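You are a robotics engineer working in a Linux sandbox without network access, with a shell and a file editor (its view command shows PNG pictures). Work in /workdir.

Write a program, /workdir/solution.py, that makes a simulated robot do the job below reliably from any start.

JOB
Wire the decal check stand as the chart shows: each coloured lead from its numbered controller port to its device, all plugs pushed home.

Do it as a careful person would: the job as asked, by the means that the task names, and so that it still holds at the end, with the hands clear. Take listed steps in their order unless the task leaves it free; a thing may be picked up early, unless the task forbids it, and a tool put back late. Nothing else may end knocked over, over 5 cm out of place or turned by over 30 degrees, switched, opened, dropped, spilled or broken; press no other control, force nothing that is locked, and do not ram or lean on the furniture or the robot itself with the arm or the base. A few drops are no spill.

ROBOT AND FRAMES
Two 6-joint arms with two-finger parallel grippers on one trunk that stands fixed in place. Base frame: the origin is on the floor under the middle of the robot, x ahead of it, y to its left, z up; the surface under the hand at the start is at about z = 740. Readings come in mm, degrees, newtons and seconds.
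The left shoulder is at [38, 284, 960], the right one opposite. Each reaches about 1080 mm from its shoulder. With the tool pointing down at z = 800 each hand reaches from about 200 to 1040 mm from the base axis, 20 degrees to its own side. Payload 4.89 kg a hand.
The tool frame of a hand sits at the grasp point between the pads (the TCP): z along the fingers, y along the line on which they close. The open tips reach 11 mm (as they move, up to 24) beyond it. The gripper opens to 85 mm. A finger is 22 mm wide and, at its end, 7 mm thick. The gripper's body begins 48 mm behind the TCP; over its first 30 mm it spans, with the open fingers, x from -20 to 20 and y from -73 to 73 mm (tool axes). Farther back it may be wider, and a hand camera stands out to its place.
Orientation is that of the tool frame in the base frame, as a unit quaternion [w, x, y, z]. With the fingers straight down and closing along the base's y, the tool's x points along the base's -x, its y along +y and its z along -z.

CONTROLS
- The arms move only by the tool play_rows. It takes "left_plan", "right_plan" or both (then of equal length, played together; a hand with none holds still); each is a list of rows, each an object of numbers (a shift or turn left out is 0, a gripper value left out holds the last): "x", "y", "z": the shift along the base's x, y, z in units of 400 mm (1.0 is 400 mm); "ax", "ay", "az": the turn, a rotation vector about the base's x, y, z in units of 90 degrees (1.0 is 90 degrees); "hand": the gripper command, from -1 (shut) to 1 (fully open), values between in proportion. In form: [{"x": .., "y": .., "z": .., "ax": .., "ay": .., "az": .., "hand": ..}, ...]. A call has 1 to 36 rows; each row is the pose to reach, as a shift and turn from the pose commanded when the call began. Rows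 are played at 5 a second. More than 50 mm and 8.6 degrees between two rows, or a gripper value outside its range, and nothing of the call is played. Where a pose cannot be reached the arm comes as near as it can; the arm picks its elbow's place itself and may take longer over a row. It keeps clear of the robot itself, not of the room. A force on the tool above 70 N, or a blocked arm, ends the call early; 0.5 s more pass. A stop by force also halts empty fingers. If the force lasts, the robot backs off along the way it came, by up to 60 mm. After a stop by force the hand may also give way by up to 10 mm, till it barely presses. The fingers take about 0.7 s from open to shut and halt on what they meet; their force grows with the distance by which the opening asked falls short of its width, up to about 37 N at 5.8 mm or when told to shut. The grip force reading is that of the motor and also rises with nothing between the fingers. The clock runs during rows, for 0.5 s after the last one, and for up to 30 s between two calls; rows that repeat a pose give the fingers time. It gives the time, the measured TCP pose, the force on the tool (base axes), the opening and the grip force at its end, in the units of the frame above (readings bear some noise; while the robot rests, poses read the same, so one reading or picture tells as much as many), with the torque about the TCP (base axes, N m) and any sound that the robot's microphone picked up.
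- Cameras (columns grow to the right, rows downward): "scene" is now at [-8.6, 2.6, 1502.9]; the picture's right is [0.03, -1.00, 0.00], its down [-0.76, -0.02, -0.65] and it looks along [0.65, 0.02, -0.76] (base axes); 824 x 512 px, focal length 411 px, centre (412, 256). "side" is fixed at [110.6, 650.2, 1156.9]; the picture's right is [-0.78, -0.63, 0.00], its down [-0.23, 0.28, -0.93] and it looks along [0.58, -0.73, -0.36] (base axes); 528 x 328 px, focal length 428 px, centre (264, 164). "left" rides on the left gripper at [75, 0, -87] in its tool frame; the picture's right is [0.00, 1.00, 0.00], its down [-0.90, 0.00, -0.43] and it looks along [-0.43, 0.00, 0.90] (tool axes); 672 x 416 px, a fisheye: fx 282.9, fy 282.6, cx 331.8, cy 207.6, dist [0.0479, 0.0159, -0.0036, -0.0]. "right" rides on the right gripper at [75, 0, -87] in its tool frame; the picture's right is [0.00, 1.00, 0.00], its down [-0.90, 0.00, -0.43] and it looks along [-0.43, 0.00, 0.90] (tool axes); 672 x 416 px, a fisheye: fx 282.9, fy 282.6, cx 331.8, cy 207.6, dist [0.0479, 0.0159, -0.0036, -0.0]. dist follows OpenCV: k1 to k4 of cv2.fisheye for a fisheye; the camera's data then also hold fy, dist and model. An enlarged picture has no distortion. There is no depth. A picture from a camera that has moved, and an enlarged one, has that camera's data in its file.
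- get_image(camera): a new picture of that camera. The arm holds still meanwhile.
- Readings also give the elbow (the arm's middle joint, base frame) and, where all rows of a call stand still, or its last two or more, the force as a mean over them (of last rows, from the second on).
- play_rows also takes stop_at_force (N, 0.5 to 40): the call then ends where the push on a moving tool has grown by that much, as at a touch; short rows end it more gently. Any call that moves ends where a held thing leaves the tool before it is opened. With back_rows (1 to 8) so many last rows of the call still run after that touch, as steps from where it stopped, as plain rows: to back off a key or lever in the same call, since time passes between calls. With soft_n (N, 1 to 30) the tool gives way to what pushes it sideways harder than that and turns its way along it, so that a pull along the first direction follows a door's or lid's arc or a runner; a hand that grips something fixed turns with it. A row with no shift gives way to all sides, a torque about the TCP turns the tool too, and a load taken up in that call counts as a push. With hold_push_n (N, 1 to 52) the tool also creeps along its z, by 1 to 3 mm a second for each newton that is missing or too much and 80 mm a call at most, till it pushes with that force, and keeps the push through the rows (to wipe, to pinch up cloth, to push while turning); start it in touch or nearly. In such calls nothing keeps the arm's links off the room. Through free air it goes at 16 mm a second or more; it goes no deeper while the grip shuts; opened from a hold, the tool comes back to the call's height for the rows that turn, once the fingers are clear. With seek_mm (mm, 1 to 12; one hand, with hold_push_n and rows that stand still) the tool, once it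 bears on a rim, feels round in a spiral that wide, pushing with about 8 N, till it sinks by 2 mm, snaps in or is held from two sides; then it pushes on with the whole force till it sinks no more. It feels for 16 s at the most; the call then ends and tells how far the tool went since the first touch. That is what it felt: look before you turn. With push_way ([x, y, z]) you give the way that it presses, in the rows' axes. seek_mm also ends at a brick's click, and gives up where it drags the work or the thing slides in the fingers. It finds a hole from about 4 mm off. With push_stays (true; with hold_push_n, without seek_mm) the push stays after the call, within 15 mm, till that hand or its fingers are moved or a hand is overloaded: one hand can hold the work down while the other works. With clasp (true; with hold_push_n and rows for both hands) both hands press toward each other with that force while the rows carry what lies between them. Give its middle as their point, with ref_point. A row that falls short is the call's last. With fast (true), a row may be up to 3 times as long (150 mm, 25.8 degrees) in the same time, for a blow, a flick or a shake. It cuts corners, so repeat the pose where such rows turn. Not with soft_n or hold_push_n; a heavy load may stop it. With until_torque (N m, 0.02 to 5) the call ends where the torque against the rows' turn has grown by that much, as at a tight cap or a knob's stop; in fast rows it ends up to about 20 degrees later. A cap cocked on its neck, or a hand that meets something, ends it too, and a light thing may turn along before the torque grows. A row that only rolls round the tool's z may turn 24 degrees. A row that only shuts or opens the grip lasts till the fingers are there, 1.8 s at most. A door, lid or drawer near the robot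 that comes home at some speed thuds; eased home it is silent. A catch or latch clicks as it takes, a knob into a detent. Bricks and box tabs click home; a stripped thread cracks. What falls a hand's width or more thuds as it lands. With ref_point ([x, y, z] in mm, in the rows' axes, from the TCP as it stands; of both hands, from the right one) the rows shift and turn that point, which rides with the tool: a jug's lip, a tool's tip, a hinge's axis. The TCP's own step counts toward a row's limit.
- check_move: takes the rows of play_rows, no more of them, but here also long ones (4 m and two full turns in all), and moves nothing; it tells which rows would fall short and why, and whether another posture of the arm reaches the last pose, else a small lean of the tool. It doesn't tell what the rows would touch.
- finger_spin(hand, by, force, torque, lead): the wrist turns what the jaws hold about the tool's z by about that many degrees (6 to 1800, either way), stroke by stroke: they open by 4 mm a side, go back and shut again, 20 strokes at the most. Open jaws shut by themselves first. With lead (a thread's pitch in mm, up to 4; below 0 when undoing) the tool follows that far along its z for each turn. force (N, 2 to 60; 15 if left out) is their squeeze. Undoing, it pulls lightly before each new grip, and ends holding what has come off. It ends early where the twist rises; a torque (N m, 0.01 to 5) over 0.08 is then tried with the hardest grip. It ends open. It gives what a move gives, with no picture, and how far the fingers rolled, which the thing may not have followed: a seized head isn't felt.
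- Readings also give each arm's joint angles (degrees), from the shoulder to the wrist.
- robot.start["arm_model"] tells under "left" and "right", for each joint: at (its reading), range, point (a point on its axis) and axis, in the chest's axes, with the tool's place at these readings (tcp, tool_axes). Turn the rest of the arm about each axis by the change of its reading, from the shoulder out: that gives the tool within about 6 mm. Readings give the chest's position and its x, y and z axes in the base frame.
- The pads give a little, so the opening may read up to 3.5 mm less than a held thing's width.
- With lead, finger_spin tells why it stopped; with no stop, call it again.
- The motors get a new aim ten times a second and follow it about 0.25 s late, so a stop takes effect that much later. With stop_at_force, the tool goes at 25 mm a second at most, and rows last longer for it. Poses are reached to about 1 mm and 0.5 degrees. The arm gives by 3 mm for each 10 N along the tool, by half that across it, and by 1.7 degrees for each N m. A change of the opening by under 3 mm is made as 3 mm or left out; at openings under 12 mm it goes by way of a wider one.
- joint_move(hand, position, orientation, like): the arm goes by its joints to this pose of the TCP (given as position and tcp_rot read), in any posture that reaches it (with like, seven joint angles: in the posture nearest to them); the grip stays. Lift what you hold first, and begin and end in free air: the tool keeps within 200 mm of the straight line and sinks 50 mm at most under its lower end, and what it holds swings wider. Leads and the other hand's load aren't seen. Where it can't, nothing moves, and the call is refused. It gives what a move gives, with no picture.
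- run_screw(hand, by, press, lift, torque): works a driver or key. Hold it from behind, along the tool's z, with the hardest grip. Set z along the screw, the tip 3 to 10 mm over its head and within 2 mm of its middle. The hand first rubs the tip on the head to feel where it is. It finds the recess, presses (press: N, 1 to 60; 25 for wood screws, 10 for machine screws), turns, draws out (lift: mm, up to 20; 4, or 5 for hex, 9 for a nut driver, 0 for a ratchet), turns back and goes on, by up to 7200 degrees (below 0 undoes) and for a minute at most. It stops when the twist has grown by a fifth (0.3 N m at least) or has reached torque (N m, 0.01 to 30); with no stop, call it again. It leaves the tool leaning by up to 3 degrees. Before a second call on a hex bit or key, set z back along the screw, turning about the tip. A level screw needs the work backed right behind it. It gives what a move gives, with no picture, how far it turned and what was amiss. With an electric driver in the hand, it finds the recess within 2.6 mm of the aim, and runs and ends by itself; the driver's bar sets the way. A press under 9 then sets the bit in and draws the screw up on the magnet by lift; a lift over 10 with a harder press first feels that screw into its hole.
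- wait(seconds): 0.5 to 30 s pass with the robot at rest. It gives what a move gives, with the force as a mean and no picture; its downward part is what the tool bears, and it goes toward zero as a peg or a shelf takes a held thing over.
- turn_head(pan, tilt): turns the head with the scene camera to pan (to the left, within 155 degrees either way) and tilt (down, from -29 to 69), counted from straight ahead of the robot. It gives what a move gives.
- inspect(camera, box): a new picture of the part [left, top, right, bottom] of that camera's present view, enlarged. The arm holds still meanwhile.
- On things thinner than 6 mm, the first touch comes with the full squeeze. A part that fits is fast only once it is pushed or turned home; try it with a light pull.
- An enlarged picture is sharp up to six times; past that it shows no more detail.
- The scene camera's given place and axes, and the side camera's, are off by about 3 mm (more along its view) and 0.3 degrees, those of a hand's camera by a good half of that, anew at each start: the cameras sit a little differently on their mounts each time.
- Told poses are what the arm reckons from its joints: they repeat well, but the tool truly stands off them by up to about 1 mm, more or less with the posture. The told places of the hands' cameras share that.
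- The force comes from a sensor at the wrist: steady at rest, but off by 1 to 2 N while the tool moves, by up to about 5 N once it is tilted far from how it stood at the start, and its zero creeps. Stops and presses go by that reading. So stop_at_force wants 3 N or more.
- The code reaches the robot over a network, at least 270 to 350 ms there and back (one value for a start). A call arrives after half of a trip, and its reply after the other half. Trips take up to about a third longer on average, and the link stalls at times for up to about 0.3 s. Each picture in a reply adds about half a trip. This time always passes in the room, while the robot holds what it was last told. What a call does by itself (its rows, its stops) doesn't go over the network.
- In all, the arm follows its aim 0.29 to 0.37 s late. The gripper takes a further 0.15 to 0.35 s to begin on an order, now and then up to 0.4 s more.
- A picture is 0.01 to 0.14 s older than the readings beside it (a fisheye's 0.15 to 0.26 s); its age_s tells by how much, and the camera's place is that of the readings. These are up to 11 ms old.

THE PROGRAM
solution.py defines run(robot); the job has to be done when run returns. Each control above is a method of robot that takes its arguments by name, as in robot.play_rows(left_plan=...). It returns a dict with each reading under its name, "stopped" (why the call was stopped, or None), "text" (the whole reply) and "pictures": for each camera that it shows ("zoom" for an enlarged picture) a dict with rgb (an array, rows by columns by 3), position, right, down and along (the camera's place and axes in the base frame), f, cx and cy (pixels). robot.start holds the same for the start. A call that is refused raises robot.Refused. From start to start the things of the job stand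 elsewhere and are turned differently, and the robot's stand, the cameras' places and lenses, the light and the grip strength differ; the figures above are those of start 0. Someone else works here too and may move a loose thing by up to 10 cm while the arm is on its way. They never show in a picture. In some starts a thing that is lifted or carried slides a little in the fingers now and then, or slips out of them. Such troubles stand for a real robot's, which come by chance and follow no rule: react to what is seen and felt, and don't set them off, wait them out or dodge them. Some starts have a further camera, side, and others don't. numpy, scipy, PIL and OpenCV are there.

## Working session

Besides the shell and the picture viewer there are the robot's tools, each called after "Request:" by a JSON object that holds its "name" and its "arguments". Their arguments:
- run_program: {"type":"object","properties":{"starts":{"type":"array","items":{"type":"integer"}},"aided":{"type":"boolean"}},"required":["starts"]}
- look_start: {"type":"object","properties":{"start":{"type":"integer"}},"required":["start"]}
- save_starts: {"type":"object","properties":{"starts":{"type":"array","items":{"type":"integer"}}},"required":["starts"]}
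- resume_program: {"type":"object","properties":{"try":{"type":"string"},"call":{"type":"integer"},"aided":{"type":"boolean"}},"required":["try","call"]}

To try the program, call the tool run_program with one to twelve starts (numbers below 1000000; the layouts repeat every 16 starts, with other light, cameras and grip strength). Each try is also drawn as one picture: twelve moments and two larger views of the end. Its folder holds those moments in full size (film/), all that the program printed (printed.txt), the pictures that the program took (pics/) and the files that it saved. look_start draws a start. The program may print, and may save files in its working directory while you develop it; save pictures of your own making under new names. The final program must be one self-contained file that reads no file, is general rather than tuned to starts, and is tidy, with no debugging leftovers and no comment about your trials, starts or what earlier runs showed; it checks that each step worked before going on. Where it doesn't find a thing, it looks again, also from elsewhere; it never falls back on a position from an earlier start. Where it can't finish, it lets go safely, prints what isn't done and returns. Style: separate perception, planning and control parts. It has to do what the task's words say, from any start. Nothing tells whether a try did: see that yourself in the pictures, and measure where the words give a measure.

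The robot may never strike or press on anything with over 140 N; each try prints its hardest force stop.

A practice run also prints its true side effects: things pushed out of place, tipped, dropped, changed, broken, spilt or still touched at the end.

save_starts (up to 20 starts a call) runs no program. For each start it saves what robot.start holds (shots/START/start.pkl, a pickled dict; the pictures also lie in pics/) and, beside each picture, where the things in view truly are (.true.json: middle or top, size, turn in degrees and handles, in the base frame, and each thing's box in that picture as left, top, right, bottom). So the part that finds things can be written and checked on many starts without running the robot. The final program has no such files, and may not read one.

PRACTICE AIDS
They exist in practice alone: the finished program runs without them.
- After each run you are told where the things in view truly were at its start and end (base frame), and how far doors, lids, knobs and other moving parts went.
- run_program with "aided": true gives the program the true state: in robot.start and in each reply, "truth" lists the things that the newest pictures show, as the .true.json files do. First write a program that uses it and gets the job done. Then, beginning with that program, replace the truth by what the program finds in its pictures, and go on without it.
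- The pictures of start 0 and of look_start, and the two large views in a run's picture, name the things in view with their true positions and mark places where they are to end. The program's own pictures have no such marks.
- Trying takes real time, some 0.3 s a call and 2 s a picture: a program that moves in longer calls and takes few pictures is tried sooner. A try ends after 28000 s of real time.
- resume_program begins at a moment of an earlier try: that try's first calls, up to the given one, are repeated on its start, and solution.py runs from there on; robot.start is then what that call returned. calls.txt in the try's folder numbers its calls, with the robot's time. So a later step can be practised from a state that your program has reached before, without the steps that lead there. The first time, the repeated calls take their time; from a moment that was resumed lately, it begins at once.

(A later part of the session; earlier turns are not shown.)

Request:
{"name": "run_program", "arguments": {"starts": [332,333,336,337,338,339,342,343,344,348]}}

```text
start 332: the program ran to its end; ended at 1166 s after 394 calls; force stops 0; side effects: none; picture: runs/030_start332/film.png
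truly, at the start (base frame, mm): yellow lead middle [562.0, 140.0, 744.0]; yellow plug middle [698.0, 122.0, 747.0], turned -101.0 degrees; yellow plug middle [678.0, 89.0, 747.0], turned -100.0 degrees; white lead middle [554.0, 349.0, 743.0]; white plug middle [677.0, 395.0, 747.0], turned -81.0 degrees; white plug middle [685.0, 346.0, 747.0], turned -81.0 degrees; blue lead middle [542.0, 170.0, 744.0]; blue plug middle [637.0, 243.0, 747.0], turned -71.0 degrees; blue plug middle [674.0, 216.0, 747.0], turned -64.0 degrees; orange lead middle [458.0, -221.0, 740.0]; orange plug middle [587.0, -215.0, 747.0], turned -99.0 degrees; orange plug middle [584.0, -263.0, 747.0], turned -98.0 degrees; green lead middle [586.0, -37.0, 743.0]; green plug middle [719.0, -45.0, 747.0], turned -104.0 degrees; green plug middle [707.0, -94.0, 747.0], turned -104.0 degrees; red lead middle [601.0, -222.0, 743.0]
truly, at the end (base frame, mm): yellow lead middle [693.0, 275.0, 761.0]; yellow plug middle [771.0, 130.0, 770.0], turned -90.0 degrees; yellow plug middle [772.0, 415.0, 770.0], turned -90.0 degrees; white lead middle [660.0, 188.0, 753.0]; white plug middle [769.0, 319.0, 770.0], turned -89.0 degrees; white plug middle [769.0, 50.0, 769.0], turned -90.0 degrees; blue lead middle [646.0, 160.0, 750.0]; blue plug middle [769.0, 224.0, 770.0], turned -89.0 degrees; blue plug middle [769.0, 90.0, 770.0], turned -91.0 degrees; orange lead middle [647.0, -76.0, 755.0]; orange plug middle [769.0, 10.0, 771.0], turned -90.0 degrees; orange plug middle [769.0, -165.0, 771.0], turned -90.0 degrees; green lead middle [654.0, -145.0, 754.0]; green plug middle [771.0, -30.0, 770.0], turned -90.0 degrees; green plug middle [771.0, -260.0, 770.0], turned -90.0 degrees; red lead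 middle [665.0, -212.0, 755.0]
Trying again: something lies in the fingers' way.
All leads are plugged in.

start 333: the program ran to its end; ended at 971 s after 329 calls; force stops 0; side effects: none; picture: runs/030_start333/film.png
truly, at the start (base frame, mm): yellow lead middle [620.0, -68.0, 743.0]; yellow plug middle [748.0, -104.0, 747.0], turned -117.0 degrees; yellow plug middle [725.0, -149.0, 747.0], turned -117.0 degrees; white lead middle [558.0, 89.0, 743.0]; white plug middle [677.0, 143.0, 747.0], turned -76.0 degrees; white plug middle [689.0, 95.0, 747.0], turned -76.0 degrees; blue lead middle [548.0, -73.0, 743.0]; blue plug middle [677.0, -47.0, 747.0], turned -90.0 degrees; blue plug middle [676.0, -97.0, 747.0], turned -87.0 degrees; orange lead middle [631.0, -540.0, 743.0]; orange plug middle [732.0, -456.0, 747.0], turned -62.0 degrees; orange plug middle [756.0, -501.0, 747.0], turned -62.0 degrees; green lead middle [649.0, -275.0, 743.0]; green plug middle [765.0, -209.0, 747.0], turned -71.0 degrees; green plug middle [781.0, -256.0, 747.0], turned -71.0 degrees; red lead middle [606.0, -366.0, 743.0]
truly, at the end (base frame, mm): yellow lead middle [753.0, 76.0, 757.0]; yellow plug middle [821.0, 215.0, 770.0], turned -90.0 degrees; yellow plug middle [821.0, -70.0, 770.0], turned -90.0 degrees; white lead middle [711.0, -16.0, 754.0]; white plug middle [819.0, 120.0, 770.0], turned -90.0 degrees; white plug middle [819.0, -150.0, 770.0], turned -90.0 degrees; blue lead middle [704.0, -77.0, 753.0]; blue plug middle [819.0, 25.0, 770.0], turned -90.0 degrees; blue plug middle [819.0, -110.0, 770.0], turned -90.0 degrees; orange lead middle [697.0, -278.0, 754.0]; orange plug middle [819.0, -190.0, 770.0], turned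 -89.0 degrees; orange plug middle [819.0, -365.0, 770.0], turned -91.0 degrees; green lead middle [704.0, -346.0, 753.0]; green plug middle [821.0, -230.0, 770.0], turned -90.0 degrees; green plug middle [821.0, -460.0, 770.0], turned -90.0 degrees; red lead middle [715.0, -412.0, 753.0]
All leads are plugged in.

start 336: the program ran to its end; ended at 1146 s after 372 calls; force stops 0; side effects: none; picture: runs/030_start336/film.png
truly, at the start (base frame, mm): yellow lead middle [592.0, 38.0, 747.0]; yellow plug middle [706.0, 6.0, 748.0], turned 84.0 degrees; yellow plug middle [718.0, -19.0, 747.0], turned 62.0 degrees; white lead middle [573.0, 343.0, 743.0]; white plug middle [699.0, 309.0, 747.0], turned -116.0 degrees; white plug middle [677.0, 264.0, 747.0], turned -116.0 degrees; blue lead middle [554.0, 45.0, 743.0]; blue plug middle [672.0, 107.0, 747.0], turned -70.0 degrees; blue plug middle [679.0, 65.0, 747.0], turned -72.0 degrees; orange lead middle [546.0, -325.0, 744.0]; orange plug middle [672.0, -339.0, 747.0], turned -105.0 degrees; orange plug middle [665.0, -388.0, 747.0], turned -107.0 degrees; green lead middle [584.0, -217.0, 743.0]; green plug middle [700.0, -150.0, 747.0], turned -70.0 degrees; green plug middle [716.0, -197.0, 747.0], turned -71.0 degrees; red lead middle [499.0, -252.0, 744.0]
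truly, at the end (base frame, mm): yellow lead middle [680.0, 178.0, 760.0]; yellow plug middle [772.0, 315.0, 770.0], turned -90.0 degrees; yellow plug middle [771.0, 30.0, 770.0], turned -90.0 degrees; white lead middle [660.0, 86.0, 759.0]; white plug middle [769.0, 220.0, 771.0], turned -90.0 degrees; white plug middle [769.0, -50.0, 770.0], turned -90.0 degrees; blue lead middle [644.0, 56.0, 752.0]; blue plug middle [769.0, 125.0, 770.0], turned -90.0 degrees; blue plug middle [769.0, -10.0, 770.0], turned -90.0 degrees; orange lead middle [647.0, -179.0, 753.0]; orange plug middle [769.0, -90.0, 770.0], turned -90.0 degrees; orange plug middle [769.0, -265.0, 770.0], turned -90.0 degrees; green lead middle [654.0, -247.0, 752.0]; green plug middle [771.0, -130.0, 770.0], turned -89.0 degrees; green plug middle [771.0, -360.0, 770.0], turned -90.0 degrees; red lead middle [664.0, -312.0, 756.0]
All leads are plugged in.

start 337: the program ran to its end; ended at 870 s after 284 calls; force stops 0; side effects: none; picture: runs/030_start337/film.png
truly, at the start (base frame, mm): yellow lead middle [631.0, -179.0, 743.0]; yellow plug middle [752.0, -125.0, 747.0], turned -77.0 degrees; yellow plug middle [764.0, -174.0, 747.0], turned -77.0 degrees; white lead middle [691.0, 211.0, 743.0]; white plug middle [823.0, 215.0, 747.0], turned -99.0 degrees; white plug middle [814.0, 165.0, 747.0], turned -99.0 degrees; blue lead middle [713.0, 91.0, 743.0]; blue plug middle [838.0, 53.0, 747.0], turned -118.0 degrees; blue plug middle [815.0, 9.0, 747.0], turned -118.0 degrees; orange lead middle [670.0, -539.0, 743.0]; orange plug middle [783.0, -472.0, 747.0], turned -70.0 degrees; orange plug middle [800.0, -520.0, 747.0], turned -70.0 degrees; green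 lead middle [661.0, -283.0, 743.0]; green plug middle [785.0, -236.0, 747.0], turned -80.0 degrees; green plug middle [796.0, -285.0, 747.0], turned -77.0 degrees; red lead middle [576.0, -271.0, 743.0]
truly, at the end (base frame, mm): yellow lead middle [765.0, 72.0, 756.0]; yellow plug middle [872.0, 215.0, 770.0], turned -90.0 degrees; yellow plug middle [871.0, -70.0, 770.0], turned -90.0 degrees; white lead middle [760.0, -18.0, 756.0]; white plug middle [869.0, 119.0, 771.0], turned -88.0 degrees; white plug middle [869.0, -150.0, 770.0], turned -92.0 degrees; blue lead middle [745.0, -34.0, 752.0]; blue plug middle [869.0, 25.0, 770.0], turned -90.0 degrees; blue plug middle [869.0, -110.0, 770.0], turned -90.0 degrees; orange lead middle [747.0, -278.0, 754.0]; orange plug middle [869.0, -190.0, 770.0], turned -89.0 degrees; orange plug middle [869.0, -365.0, 770.0], turned -90.0 degrees; green lead middle [754.0, -344.0, 752.0]; green plug middle [871.0, -230.0, 770.0], turned -90.0 degrees; green plug middle [871.0, -460.0, 770.0], turned -90.0 degrees; red lead middle [765.0, -412.0, 755.0]
All leads are plugged in.

start 338: the program ran to its end; ended at 722 s after 252 calls; force stops 0; side effects: none; picture: runs/030_start338/film.png
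truly, at the start (base frame, mm): yellow lead middle [652.0, -111.0, 743.0]; yellow plug middle [781.0, -77.0, 747.0], turned -86.0 degrees; yellow plug middle [784.0, -128.0, 747.0], turned -86.0 degrees; white lead middle [559.0, 104.0, 740.0]; white plug middle [687.0, 130.0, 747.0], turned -89.0 degrees; white plug middle [688.0, 80.0, 747.0], turned -89.0 degrees; blue lead middle [673.0, 4.0, 743.0]; blue plug middle [795.0, 51.0, 747.0], turned -80.0 degrees; blue plug middle [804.0, 2.0, 747.0], turned -80.0 degrees; orange lead middle [643.0, -556.0, 743.0]; orange plug middle [733.0, -460.0, 747.0], turned -54.0 degrees; orange plug middle [762.0, -501.0, 747.0], turned -54.0 degrees; green lead middle [682.0, -263.0, 743.0]; green plug middle [816.0, -255.0, 747.0], turned -97.0 degrees; green plug middle [809.0, -305.0, 747.0], turned -97.0 degrees; red lead middle [657.0, -438.0, 743.0]
truly, at the end (base frame, mm): yellow lead middle [765.0, 72.0, 755.0]; yellow plug middle [872.0, 215.0, 770.0], turned -90.0 degrees; yellow plug middle [871.0, -70.0, 770.0], turned -90.0 degrees; white lead middle [761.0, -18.0, 755.0]; white plug middle [869.0, 119.0, 770.0], turned -89.0 degrees; white plug middle [869.0, -150.0, 770.0], turned -90.0 degrees; blue lead middle [745.0, -34.0, 752.0]; blue plug middle [869.0, 25.0, 770.0], turned -90.0 degrees; blue plug middle [869.0, -110.0, 770.0], turned -90.0 degrees; orange lead middle [747.0, -277.0, 754.0]; orange plug middle [869.0, -190.0, 770.0], turned -90.0 degrees; orange plug middle [869.0, -365.0, 770.0], turned -90.0 degrees; green lead middle [754.0, -345.0, 752.0]; green plug middle [871.0, -230.0, 770.0], turned -90.0 degrees; green plug middle [871.0, -460.0, 770.0], turned -90.0 degrees; red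 lead middle [765.0, -412.0, 756.0]
All leads are plugged in.

start 339: the program ran to its end; ended at 783 s after 275 calls; force stops 0; side effects: none; picture: runs/030_start339/film.png
truly, at the start (base frame, mm): yellow lead middle [636.0, -79.0, 743.0]; yellow plug middle [765.0, -49.0, 747.0], turned -88.0 degrees; yellow plug middle [767.0, -99.0, 747.0], turned -88.0 degrees; white lead middle [568.0, 146.0, 744.0]; white plug middle [677.0, 221.0, 747.0], turned -65.0 degrees; white plug middle [695.0, 175.0, 747.0], turned -68.0 degrees; blue lead middle [661.0, 102.0, 743.0]; blue plug middle [782.0, 59.0, 747.0], turned -119.0 degrees; blue plug middle [761.0, 14.0, 747.0], turned -120.0 degrees; orange lead middle [541.0, -362.0, 742.0]; orange plug middle [672.0, -371.0, 747.0], turned -105.0 degrees; orange plug middle [659.0, -419.0, 747.0], turned -105.0 degrees; green lead middle [650.0, -164.0, 743.0]; green plug middle [781.0, -134.0, 747.0], turned -88.0 degrees; green plug middle [783.0, -184.0, 747.0], turned -88.0 degrees; red lead middle [599.0, -257.0, 743.0]
truly, at the end (base frame, mm): yellow lead middle [715.0, 122.0, 755.0]; yellow plug middle [821.0, 265.0, 770.0], turned -90.0 degrees; yellow plug middle [821.0, -20.0, 770.0], turned -90.0 degrees; white lead middle [710.0, 34.0, 757.0]; white plug middle [819.0, 170.0, 770.0], turned -90.0 degrees; white plug middle [819.0, -100.0, 770.0], turned -91.0 degrees; blue lead middle [694.0, 10.0, 752.0]; blue plug middle [819.0, 75.0, 770.0], turned -90.0 degrees; blue plug middle [819.0, -59.0, 770.0], turned -92.0 degrees; orange lead middle [697.0, -226.0, 754.0]; orange plug middle [819.0, -140.0, 770.0], turned -90.0 degrees; orange plug middle [819.0, -315.0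, 770.0], turned -90.0 degrees; green lead middle [704.0, -296.0, 754.0]; green plug middle [821.0, -180.0, 770.0], turned -90.0 degrees; green plug middle [821.0, -410.0, 770.0], turned -90.0 degrees; red lead middle [715.0, -363.0, 755.0]
All leads are plugged in.

start 342: the program ran to its end; ended at 748 s after 257 calls; force stops 0; side effects: none; picture: runs/030_start342/film.png
truly, at the start (base frame, mm): yellow lead middle [623.0, 40.0, 743.0]; yellow plug middle [741.0, 102.0, 747.0], turned -73.0 degrees; yellow plug middle [755.0, 54.0, 747.0], turned -73.0 degrees; white lead middle [546.0, 320.0, 742.0]; white plug middle [677.0, 327.0, 747.0], turned -97.0 degrees; white plug middle [670.0, 278.0, 747.0], turned -97.0 degrees; blue lead middle [659.0, 168.0, 743.0]; blue plug middle [780.0, 219.0, 747.0], turned -78.0 degrees; blue plug middle [790.0, 170.0, 747.0], turned -78.0 degrees; orange lead middle [599.0, -292.0, 743.0]; orange plug middle [729.0, -347.0, 747.0], turned -115.0 degrees; orange plug middle [682.0, -377.0, 747.0], turned -119.0 degrees; green lead middle [579.0, -67.0, 743.0]; green plug middle [703.0, -18.0, 747.0], turned -79.0 degrees; green plug middle [712.0, -66.0, 747.0], turned -79.0 degrees; red lead middle [616.0, -238.0, 744.0]
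truly, at the end (base frame, mm): yellow lead middle [715.0, 222.0, 756.0]; yellow plug middle [822.0, 365.0, 770.0], turned -90.0 degrees; yellow plug middle [821.0, 80.0, 770.0], turned -90.0 degrees; white lead middle [711.0, 133.0, 756.0]; white plug middle [819.0, 270.0, 770.0], turned -90.0 degrees; white plug middle [819.0, 0.0, 770.0], turned -91.0 degrees; blue lead middle [695.0, 116.0, 752.0]; blue plug middle [819.0, 175.0, 770.0], turned -90.0 degrees; blue plug middle [819.0, 40.0, 770.0], turned -91.0 degrees; orange lead middle [697.0, -127.0, 754.0]; orange plug middle [819.0, -40.0, 770.0], turned -90.0 degrees; orange plug middle [819.0, -215.0, 770.0], turned -90.0 degrees; green lead middle [704.0, -196.0, 754.0]; green plug middle [821.0, -80.0, 770.0], turned -90.0 degrees; green plug middle [821.0, -310.0, 770.0], turned -90.0 degrees; red lead middle [715.0, -262.0, 754.0]
All leads are plugged in.

start 343: the program ran to its end; ended at 799 s after 274 calls; force stops 0; side effects: none; picture: runs/030_start343/film.png
truly, at the start (base frame, mm): yellow lead middle [610.0, -46.0, 743.0]; yellow plug middle [736.0, -3.0, 747.0], turned -82.0 degrees; yellow plug middle [743.0, -53.0, 747.0], turned -82.0 degrees; white lead middle [633.0, 256.0, 743.0]; white plug middle [743.0, 327.0, 747.0], turned -68.0 degrees; white plug middle [762.0, 280.0, 747.0], turned -68.0 degrees; blue lead middle [657.0, 111.0, 743.0]; blue plug middle [767.0, 183.0, 747.0], turned -68.0 degrees; blue plug middle [786.0, 136.0, 747.0], turned -68.0 degrees; orange lead middle [593.0, -423.0, 743.0]; orange plug middle [692.0, -337.0, 747.0], turned -60.0 degrees; orange plug middle [717.0, -380.0, 747.0], turned -60.0 degrees; green lead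 middle [662.0, -205.0, 743.0]; green plug middle [751.0, -105.0, 747.0], turned -53.0 degrees; green plug middle [781.0, -145.0, 747.0], turned -53.0 degrees; red lead middle [631.0, -320.0, 743.0]
truly, at the end (base frame, mm): yellow lead middle [715.0, 172.0, 756.0]; yellow plug middle [822.0, 315.0, 770.0], turned -90.0 degrees; yellow plug middle [821.0, 30.0, 770.0], turned -90.0 degrees; white lead middle [711.0, 83.0, 756.0]; white plug middle [819.0, 220.0, 770.0], turned -90.0 degrees; white plug middle [819.0, -50.0, 770.0], turned -91.0 degrees; blue lead middle [695.0, 66.0, 752.0]; blue plug middle [819.0, 125.0, 770.0], turned -89.0 degrees; blue plug middle [819.0, -10.0, 770.0], turned -92.0 degrees; orange lead middle [698.0, -188.0, 754.0]; orange plug middle [819.0, -90.0, 770.0], turned -89.0 degrees; orange plug middle [819.0, -265.0, 770.0], turned -90.0 degrees; green lead middle [710.0, -229.0, 754.0]; green plug middle [821.0, -130.0, 770.0], turned -89.0 degrees; green plug middle [821.0, -360.0, 770.0], turned -90.0 degrees; red lead middle [715.0, -311.0, 754.0]
All leads are plugged in.

start 344: the program ran to its end; ended at 880 s after 307 calls; force stops 0; side effects: none; picture: runs/030_start344/film.png
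truly, at the start (base frame, mm): yellow lead middle [665.0, -17.0, 743.0]; yellow plug middle [754.0, 83.0, 747.0], turned -52.0 degrees; yellow plug middle [784.0, 43.0, 747.0], turned -53.0 degrees; white lead middle [617.0, 322.0, 743.0]; white plug middle [734.0, 382.0, 747.0], turned -74.0 degrees; white plug middle [748.0, 334.0, 747.0], turned -74.0 degrees; blue lead middle [638.0, 179.0, 743.0]; blue plug middle [767.0, 205.0, 747.0], turned -89.0 degrees; blue plug middle [767.0, 155.0, 747.0], turned -89.0 degrees; orange lead middle [612.0, -358.0, 743.0]; orange plug middle [717.0, -279.0, 747.0], turned -64.0 degrees; orange plug middle [739.0, -324.0, 747.0], turned -64.0 degrees; green lead middle [629.0, -126.0, 745.0]; green plug middle [719.0, -27.0, 747.0], turned -52.0 degrees; green plug middle [743.0, -60.0, 747.0], turned -50.0 degrees; red lead middle [600.0, -115.0, 744.0]
truly, at the end (base frame, mm): yellow lead middle [715.0, 272.0, 755.0]; yellow plug middle [822.0, 415.0, 770.0], turned -90.0 degrees; yellow plug middle [821.0, 130.0, 770.0], turned -90.0 degrees; white lead middle [711.0, 184.0, 755.0]; white plug middle [819.0, 320.0, 770.0], turned -90.0 degrees; white plug middle [819.0, 50.0, 770.0], turned -90.0 degrees; blue lead middle [695.0, 166.0, 751.0]; blue plug middle [819.0, 225.0, 770.0], turned -91.0 degrees; blue plug middle [819.0, 90.0, 770.0], turned -90.0 degrees; orange lead middle [697.0, -81.0, 754.0]; orange plug middle [819.0, 10.0, 770.0], turned -90.0 degrees; orange plug middle [819.0, -165.0, 770.0], turned -90.0 degrees; green lead middle [703.0, -139.0, 753.0]; green plug middle [821.0, -30.0, 770.0], turned -90.0 degrees; green plug middle [821.0, -260.0, 770.0], turned -90.0 degrees; red lead middle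 [716.0, -207.0, 756.0]
Trying again: the yellow plug has tipped or slid in the fingers.
All leads are plugged in.

start 348: the program ran to its end; ended at 1095 s after 374 calls; force stops 0; side effects: none; picture: runs/030_start348/film.png
truly, at the start (base frame, mm): yellow lead middle [562.0, 140.0, 744.0]; yellow plug middle [698.0, 122.0, 747.0], turned -101.0 degrees; yellow plug middle [678.0, 89.0, 747.0], turned -100.0 degrees; white lead middle [554.0, 349.0, 743.0]; white plug middle [677.0, 395.0, 747.0], turned -81.0 degrees; white plug middle [685.0, 346.0, 747.0], turned -81.0 degrees; blue lead middle [542.0, 170.0, 744.0]; blue plug middle [637.0, 243.0, 747.0], turned -71.0 degrees; blue plug middle [674.0, 216.0, 747.0], turned -64.0 degrees; orange lead middle [458.0, -221.0, 740.0]; orange plug middle [587.0, -215.0, 747.0], turned -99.0 degrees; orange plug middle [584.0, -263.0, 747.0], turned -98.0 degrees; green lead middle [586.0, -37.0, 743.0]; green plug middle [719.0, -45.0, 747.0], turned -104.0 degrees; green plug middle [707.0, -94.0, 747.0], turned -104.0 degrees; red lead middle [601.0, -222.0, 743.0]
truly, at the end (base frame, mm): yellow lead middle [665.0, 274.0, 756.0]; yellow plug middle [771.0, 415.0, 770.0], turned -90.0 degrees; yellow plug middle [771.0, 130.0, 770.0], turned -90.0 degrees; white lead middle [661.0, 184.0, 756.0]; white plug middle [769.0, 319.0, 771.0], turned -90.0 degrees; white plug middle [769.0, 50.0, 770.0], turned -91.0 degrees; blue lead middle [644.0, 160.0, 751.0]; blue plug middle [769.0, 224.0, 770.0], turned -89.0 degrees; blue plug middle [769.0, 90.0, 770.0], turned -90.0 degrees; orange lead middle [647.0, -76.0, 754.0]; orange plug middle [769.0, 10.0, 770.0], turned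 -90.0 degrees; orange plug middle [769.0, -165.0, 770.0], turned -90.0 degrees; green lead middle [654.0, -145.0, 754.0]; green plug middle [771.0, -30.0, 770.0], turned -90.0 degrees; green plug middle [771.0, -260.0, 770.0], turned -90.0 degrees; red lead middle [665.0, -213.0, 754.0]
All leads are plugged in.
```

```bash
cd /workdir && python3 mk.py final && wc -l solution.py && grep -n "log(" solution.py | head; awk 'length>120' solution.py | wc -l; python3 -m pyflakes solution.py 2>&1 | head; cat mk.py
```

```text
1775 solution.py
310:        ports = [Port("", min(KINDS, key=lambda kind: abs(np.log(kind.port_area / holes[k][1]))), places[k])
479:    greys = [np.log(cv2.GaussianBlur(picture.rgb.mean(2), (0, 0), 0.8) + 60) for picture, _, _ in views]
773:        strength = np.log(image.mean(2) + 10) / 0.03
776:        strength = np.log(chroma + 25) / 0.15
0
python3.13: No module named pyflakes
import glob,sys,re
src=''.join(open(f).read() for f in sorted(glob.glob('/workdir/src/*.py')))
if 'final' in sys.argv:
    import ast
    lines=src.split('\n'); drop=set()
    for n in ast.walk(ast.parse(src)):
        if isinstance(n,ast.Expr) and isinstance(n.value,ast.Call) and getattr(n.value.func,'id','')=='log':
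            drop|=set(range(n.lineno-1,n.end_lineno))
    src='\n'.join(l for i,l in enumerate(lines) if i not in drop)
else:
    src+=open('/workdir/dbg.py').read()
    for a in sys.argv[1:]: src+=open(a).read()
compile(src,'solution.py','exec')
open('/workdir/solution.py','w').write(src)
```

```bash
cd /workdir && sed -n 1,420p solution.py
```

```text
"""Wire the decal check stand: each coloured lead from its controller port to its device.

Parts: geometry, perception (pictures -> things), planning (things -> grasps and their order),
control (arm motions) and the job that ties them together. Units are mm, degrees and newtons.
"""
from collections import Counter
from contextlib import suppress
from copy import copy
from dataclasses import dataclass, field, replace
from functools import lru_cache
from itertools import permutations

import cv2
import numpy as np
from scipy import ndimage
from scipy.optimize import least_squares, linear_sum_assignment
from scipy.spatial.distance import cdist
from scipy.spatial.transform import Rotation

TABLE_Z = 740.0
PORT_HEIGHT = 30.0          # of a port's middle over the table; the hand cameras measure it anew
BOX_HEIGHT = 60.0
PORT_COUNT = 6
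BODY_LENGTH = 30.0          # the part of a plug that is gripped
BODY_HEIGHT = 14.0
SLEEVE_LENGTH = 11.0        # the tapered part between body and cord
CORD_WIDTH = 4.0
CORD_LENGTH = 390.0
CORD_STEP = 4.0             # between the points of a traced cord
HANDS = ("left", "right")
UP = np.array([0.0, 0.0, 1.0])

# Hue bands of the leads in degrees; the white lead is told by its brightness.
HUES = {"red": (-25, 10), "orange": (10, 35), "yellow": (35, 72), "green": (95, 175), "blue": (200, 255)}
COLOURS = (*HUES, "white")


@dataclass(frozen=True)
class Kind:
    """A kind of connector: the plug's body and metal nose, and the area of its port."""
    name: str
    width: float
    nose: float
    port_area: float
    flat: bool


KINDS = (Kind("jack", 14.0, 14.0, 16.0, False),
         Kind("barrel", 14.0, 9.0, 33.0, False),
         Kind("flat", 18.0, 9.0, 75.0, True))


# ---------------------------------------------------------------------------- geometry

def heading(yaw):
    """The level unit vector at this angle from the base's x."""
    angle = np.radians(yaw)
    return np.stack([np.cos(angle), np.sin(angle), np.zeros_like(angle)], axis=-1)


def unit(vectors):
    return vectors / (np.linalg.norm(vectors, axis=-1, keepdims=True) + 1e-9)


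def wrap(angle):
    return (angle + 180.0) % 360.0 - 180.0


def yaw_of(vector):
    return float(np.degrees(np.arctan2(vector[1], vector[0])))


def level_axes(yaw, pitch=0.0):
    """Rows ahead, left and up of a thing that points along `yaw`, its nose raised by `pitch`."""
    return Rotation.from_euler("ZY", [yaw, -pitch], degrees=True).as_matrix().T


def tool_rotation(yaw, lean):
    """Fingers down, closing across `yaw`, their tips leaning ahead by `lean`."""
    return Rotation.from_euler("ZY", [yaw, 180.0 - lean], degrees=True)


class Picture:
    """A picture with its camera (pinhole or fisheye)."""

    def __init__(self, data):
        self.rgb = np.ascontiguousarray(data["rgb"])
        self.position = np.array(data["position"], float)
        u, _, vt = np.linalg.svd(np.array([data["right"], data["down"], data["along"]], float))
        self.axes = u @ vt
        self.focal = np.array([data["f"], data.get("fy", data["f"])], float)
        self.centre = np.array([data["cx"], data["cy"]], float)
        self.dist = np.array(data["dist"], float) if data.get("model") == "fisheye" else None
        self.size = np.array(self.rgb.shape[1::-1])

    def moved(self, shift):
        picture = copy(self)
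        picture.position = self.position + shift
        return picture

    def project(self, points):
        q = (np.asarray(points, float) - self.position) @ self.axes.T
        if self.dist is None:
            return q[..., :2] / np.maximum(q[..., 2:], 1e-3) * self.focal + self.centre
        r = np.hypot(q[..., 0], q[..., 1]) + 1e-9
        theta = np.arctan2(r, q[..., 2])
        bent = theta * np.polyval([*self.dist[::-1], 1.0], theta * theta)
        return q[..., :2] * (bent / r)[..., None] * self.focal + self.centre

    def sample(self, points):
        """The colours at which a grid of points is seen; black outside the picture."""
        uv = np.clip(self.project(points), -9999, 9999).astype(np.float32)
        return cv2.remap(self.rgb, uv[..., 0], uv[..., 1], cv2.INTER_LINEAR).astype(np.float32)

    def box_round(self, points):
        uv = self.project(points)
        low = np.clip(uv.min(0), 0, self.size - 20)
        high = np.clip(uv.max(0), low + 20, self.size)
        return [int(v) for v in (*low, *high)]


class Sheet:
    """A grid on a plane in the room: rows run along `first`, columns along `second`."""

    def __init__(self, origin, first, second, first_range, second_range, step):
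        self.first, self.second, self.step = np.asarray(first), np.asarray(second), step
        self.corner = np.asarray(origin) + first_range[0] * self.first + second_range[0] * self.second
        self.shape = tuple(int(round((r[1] - r[0]) / step)) + 1 for r in (first_range, second_range))

    def point(self, row, col):
        row, col = np.asarray(row, float)[..., None], np.asarray(col, float)[..., None]
        return self.corner + self.step * (row * self.first + col * self.second)

    def cell(self, points):
        offset = (np.asarray(points, float) - self.corner) / self.step
        return offset @ self.first, offset @ self.second

    def behind(self, points, eye):
        """Where the lines of sight from `eye` through the points meet the sheet."""
        normal = np.cross(self.first, self.second)
        sight = np.asarray(points, float) - eye
        return eye + sight * ((self.corner - eye) @ normal / (sight @ normal))[..., None]

    def points(self):
        return self.point(np.arange(self.shape[0])[:, None], np.arange(self.shape[1])[None, :])

    def read(self, image, points, outside=0.0):
        """The values of an image on this grid under the points."""
        rows, cols = self.cell(points)
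        return ndimage.map_coordinates(image, [rows, cols], order=1, cval=outside)

    def cells(self, length):
        """A length as an odd number of cells."""
        return int(length / self.step) | 1


def level_sheet(origin, yaw, ahead, aside, step):
    return Sheet(origin, heading(yaw), heading(yaw + 90), ahead, aside, step)


def block_corners(origin, yaw, ahead, aside, up):
    return np.array([origin + a * heading(yaw) + s * heading(yaw + 90) + u * UP
                     for a in ahead for s in aside for u in up])


# ---------------------------------------------------------------------------- perception: the stand

@dataclass(eq=False)
class Port:
    name: str
    kind: Kind
    place: np.ndarray                               # as the head sees it
    seen_by: dict = field(default_factory=dict)     # hand -> place as that hand's camera sees it
    colour: str = ""
    done: bool = False


@dataclass
class Stand:
    """The row of ports; `yaw` points into them."""
    middle: np.ndarray
    yaw: float
    controller: list
    devices: list
    room: float = 0.0           # from the ports to the table's front edge

    @property
    def ports(self):
        return self.controller + self.devices

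    def seated(self, colour):
        """The ports that hold a plug of this colour."""
        return [port for port in self.ports if port.colour == colour and port.done]

    def free(self, colour):
        """The ports that wait for a plug of this colour, from the right to the left."""
        return sorted((port for port in self.ports if port.colour == colour and not port.done),
                      key=lambda port: self.side(port.place))

    def finished(self):
        """The colours of the leads that have both plugs in."""
        return [colour for colour in COLOURS if not self.free(colour)]

    def home(self, port, hand=None):
        """The port's plug as it sits when it is pushed home."""
        place = port.seen_by.get(hand, port.place) - BODY_LENGTH / 2 * heading(self.yaw)
        return Plug(port.colour, port.kind, place, level_axes(self.yaw))

    def gap(self, points):
        """How far the points lie in front of the ports."""
        return (self.middle - points) @ heading(self.yaw)

    def side(self, points):
        """How far the points lie to the left of the stand's middle."""
        return (points - self.middle) @ heading(self.yaw + 90)

    def at(self, gap, side, z):
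        point = self.middle - gap * heading(self.yaw) + side * heading(self.yaw + 90)
        return np.array([point[0], point[1], z])

    def off_cord(self, colour, points):
        """How far the points lie outside the V in which a cord hangs when both its plugs are in."""
        sides = [self.side(port.place) for port in self.ports if port.colour == colour]
        half = np.ptp(sides) / 2
        depth = np.sqrt(max(CORD_LENGTH ** 2 / 4 - half ** 2, 1))
        aside, out = np.abs(self.side(points) - np.mean(sides)) - half, self.gap(points) - BODY_LENGTH - SLEEVE_LENGTH
        slanting = (aside * depth + (out - 20) * half) / np.hypot(depth, half)
        return np.max([aside, slanting, out - depth], axis=0)


def darkness(image, size):
    """How much darker than its surroundings each pixel of a mark under `size` pixels is (0..1)."""
    grey = cv2.GaussianBlur(image.mean(2), (0, 0), 0.8)
    ground = cv2.morphologyEx(grey, cv2.MORPH_CLOSE, np.ones((size, size), np.uint8))
    return (ground - grey) / (ground + 1.0)


def colour_likeness(image, grey):
    """For each hue band how surely a pixel has it (0..1); the colour cast is taken from `grey`."""
    balanced = np.ascontiguousarray(image / np.maximum(grey, 1.0), dtype=np.float32)
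    hue, saturation, value = cv2.split(cv2.cvtColor(balanced, cv2.COLOR_RGB2HSV))
    hue = np.where(hue > 300, hue - 360, hue)
    vivid = np.clip((saturation - 0.22) / 0.32, 0, 1) * (saturation * value > 0.1)
    return {name: vivid * ((hue >= low) & (hue < high)) for name, (low, high) in HUES.items()}


def find_controller(picture):
    """Places where the blue-grey controller may stand, the likeliest first."""
    sheet = level_sheet((TABLE_Z + BOX_HEIGHT - 10) * UP, 0, (300, 1300), (-800, 800), 5.0)
    image = cv2.GaussianBlur(picture.sample(sheet.points()), (0, 0), 1) + 1
    light = image.mean(2)
    lit = light > 0.6 * np.percentile(light, 75)
    blueness = (image[..., 2] - image[..., 0]) / (image[..., 2] + image[..., 0])
    blueness -= np.median(blueness[lit])
    tinted = (lit & (blueness > 0.03) & (blueness < 0.17)).astype(np.float32)
    score = cv2.blur(tinted, (52, 22)) - 0.8 * cv2.blur(tinted, (110, 60))
    places = []
    while len(places) < 2 and score.max() > 0.3:
        row, col = np.unravel_index(score.argmax(), score.shape)
        places.append(sheet.point(row, col))
        score[max(row - 25, 0):row + 25, max(col - 40, 0):col + 40] = 0
    return places


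def find_holes(picture, sheet, tallest):
    """Small lone dark marks on a sheet whose columns run along the row of ports: (place, area)."""
    image = picture.sample(sheet.points())
    dark = darkness(image, sheet.cells(tallest + 4))
    dark[ndimage.maximum_filter(image.max(2) == 0, 7)] = 0
    labels, _ = ndimage.label(dark > 0.2)
    holes, pad, beside = [], sheet.cells(1.5), sheet.cells(8)
    for index, (rows, cols) in enumerate(ndimage.find_objects(labels), 1):
        height, width = (rows.stop - rows.start) * sheet.step, (cols.stop - cols.start) * sheet.step
        if not (2 <= height <= tallest and 2.5 <= width <= 19) or min(rows.start, cols.start) < pad:
            continue
        band = labels[rows, max(cols.start - beside, 0):cols.stop + beside]
        if np.mean((band != 0) & (band != index)) > 0.03 or np.mean(labels[rows, cols] == index) < 0.55:
            continue
        patch = dark[rows.start - pad:rows.stop + pad, cols.start - pad:cols.stop + pad]
        if patch.max() < 0.3:
            continue
        weight = np.clip((patch / patch.max() - 0.35) / 0.3, 0, 1)
        row, col = ndimage.center_of_mass(weight)
        holes.append((sheet.point(rows.start - pad + row, cols.start - pad + col),
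                      weight.sum() * sheet.step ** 2))
    return holes


def find_stand(pictures, near):
    """The stand from enlarged head pictures: a straight row of ports, the controller's evenly spaced."""
    sheet = level_sheet([near[0], near[1], TABLE_Z + PORT_HEIGHT], 0, (-170, 70), (-520, 520), 0.5)
    holes = []
    for picture in pictures:
        for place, area in find_holes(picture, sheet, 13):
            sight = place - picture.position
            if all(np.linalg.norm(place - other) > 8 for other, _ in holes):
                holes.append((place, area * abs(sight[2] / sight[0])))
    holes.sort(key=lambda hole: -hole[0][1])
    places = np.array([place for place, _ in holes])
    for i, j in zip(*np.triu_indices(len(holes), 2 * PORT_COUNT - 1)):
        yaw = yaw_of(places[i] - places[j]) - 90
        row = np.flatnonzero(np.abs((places - places[i]) @ heading(yaw)) < 3.5)
        if len(row) != 2 * PORT_COUNT:
            continue
        steps = np.linalg.norm(np.diff(places[row], axis=0), axis=1)
        runs = np.lib.stride_tricks.sliding_window_view(steps, PORT_COUNT - 1)
        first = int(np.argmin(runs.max(1)))
        if np.ptp(runs[first]) > 4:
            continue
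        ports = [Port("", min(KINDS, key=lambda kind: abs(np.log(kind.port_area / holes[k][1]))), places[k])
                 for k in row]
        controller, devices = ports[first:first + PORT_COUNT], ports[:first] + ports[first + PORT_COUNT:]
        if sorted(p.kind.name for p in controller) != sorted(p.kind.name for p in devices):
            continue
        for number, (port, device) in enumerate(zip(controller, devices), 1):
            port.name, device.name = f"controller port {number}", f"device {number} from the left"
        return Stand(np.mean([p.place for p in controller], axis=0), yaw, controller, devices)
    return None


def measure_room(picture, stand):
    """How far the table reaches from the ports towards the robot."""
    sheet = level_sheet(stand.at(0, 0, TABLE_Z), stand.yaw + 180, (100, 450), (-350, 350), 2.0)
    light = np.median(picture.sample(sheet.points()).mean(2), axis=1)
    beyond = np.flatnonzero(light < 0.82 * np.median(light[:50]))
    return float(stand.gap(sheet.point(beyond[0] if len(beyond) else len(light), 0)))


def locate_ports(stand, pictures):
    """The ports' places by triangulation from one hand's pictures, or None."""
    across = heading(stand.yaw + 90)
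    origins, holes = [], []
    for picture in pictures:
        origin = stand.at(0, stand.side(picture.position), stand.middle[2])
        for place, _ in find_holes(picture, Sheet(origin, UP, across, (-24, 24), (-240, 240), 0.4), 9.5):
            origins.append(picture.position)
            holes.append(place)
    if len(holes) < 6:
        return None
    origins, ways = np.array(origins), np.array(holes) - origins
    level = origins + ways * ((stand.middle[2] - origins[:, 2]) / ways[:, 2])[:, None]
    offsets = level[:, None] - [port.place for port in stand.ports]
    index = np.linalg.norm(offsets, axis=2).argmin(1)
    offsets = offsets[np.arange(len(index)), index]
    apart = np.abs((offsets[:, None] - offsets) @ level_axes(stand.yaw).T)
    agree = (apart[..., 0] < 5) & (apart[..., 1] < 14)
    kept = agree[agree.sum(1).argmax()]
    index, origins, ways = index[kept], origins[kept], unit(ways[kept])
    if len(index) < 6 or np.sum(np.bincount(index) > 1) < 2:
        return None
    sides = np.array([stand.side(port.place) for port in stand.ports])

    def places(x):
        return (stand.middle + x[:3] @ [heading(stand.yaw), across, UP]
                + np.outer(sides * (1 + x[4] / 300) + x[5:], heading(stand.yaw + 90 + x[3])))

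    def misses(x):
        return np.r_[np.cross(places(x)[index] - origins, ways).ravel(), 0.15 * x[5:], 0.05 * x[4]]

    fit = least_squares(misses, np.zeros(5 + len(sides)), loss="soft_l1", f_scale=0.4)
    miss = np.linalg.norm(fit.fun[:3 * len(index)].reshape(-1, 3), axis=1)
    return places(fit.x) if np.percentile(miss, 80) < 1.0 else None


# ---------------------------------------------------------------------------- perception: the chart

def lettering(dark):
    """The print in a darkness image as one strip of fixed size: its words in reading order, or None."""
    ink = dark > 0.45 * dark.max()
    lines = [line for line, in ndimage.find_objects(ndimage.label(ink.mean(1) > 0.04)[0])]
    if not lines or dark.max() < 0.25:
        return None
    tallest = max(line.stop - line.start for line in lines)
    strips = []
    for line in lines:
        height = line.stop - line.start
        if height < 0.6 * tallest:
            continue
        used = ndimage.binary_closing(np.pad(ink[line].any(0), height), np.ones(max(height // 5, 1)))
        strip = dark[line][:, used[height:-height]]
        strips.append(cv2.resize(strip, (max(16 * strip.shape[1] // height, 1), 16), interpolation=cv2.INTER_AREA))
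    strip = cv2.GaussianBlur(cv2.resize(np.hstack(strips), (128, 16), interpolation=cv2.INTER_AREA), (0, 0), 1.5)
    strip = strip - strip.mean(1, keepdims=True)
    return strip / (np.linalg.norm(strip) + 1e-9)


def read_label(stand, device, pictures):
    """The name that is printed on top of a device."""
    origin = device.place + (BOX_HEIGHT - PORT_HEIGHT) * UP
    picture = min(pictures, key=lambda p: np.abs(p.project(origin) / p.size - 0.5).max())
    sheet = Sheet(origin, -heading(stand.yaw), -heading(stand.yaw + 90), (-50, -2), (-38, 38), 0.25)
    dark = darkness(picture.sample(sheet.points()), sheet.cells(5))
    labels, _ = ndimage.label(dark > 0.45 * dark.max())
    for index in np.unique(np.r_[labels[0], labels[:, 0], labels[:, -1]]):
        if index:
            dark[labels == index] = 0
    return lettering(dark)


def chart_bars(image):
    """The drawn leads that have a hue: (colour, left end, right end) in pixels, from the top down."""
    bars = []
    for colour, likeness in colour_likeness(image, np.median(image, axis=(0, 1))).items():
        labels, _ = ndimage.label(likeness > 0.25)
        found = []
        for index, (rows, cols) in enumerate(ndimage.find_objects(labels), 1):
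            width = cols.stop - cols.start
            if width > 0.1 * image.shape[1] and width > 3.5 * (rows.stop - rows.start):
                v, u = np.nonzero(labels == index)
                line = np.polyfit(u, v, 1)
                found.append((width, [np.array([x, np.polyval(line, x)]) for x in (u.min(), u.max())]))
        if found:
            bars.append((colour, *max(found, key=lambda bar: bar[0])[1]))
    return sorted(bars, key=lambda bar: bar[2][1])


def read_chart(picture):
    """The chart's rows from port 1 on: (colour, the device's name as lettering), or None."""
    image = cv2.GaussianBlur(picture.rgb.astype(np.float32), (0, 0), 0.7)
    bars = chart_bars(image)
```

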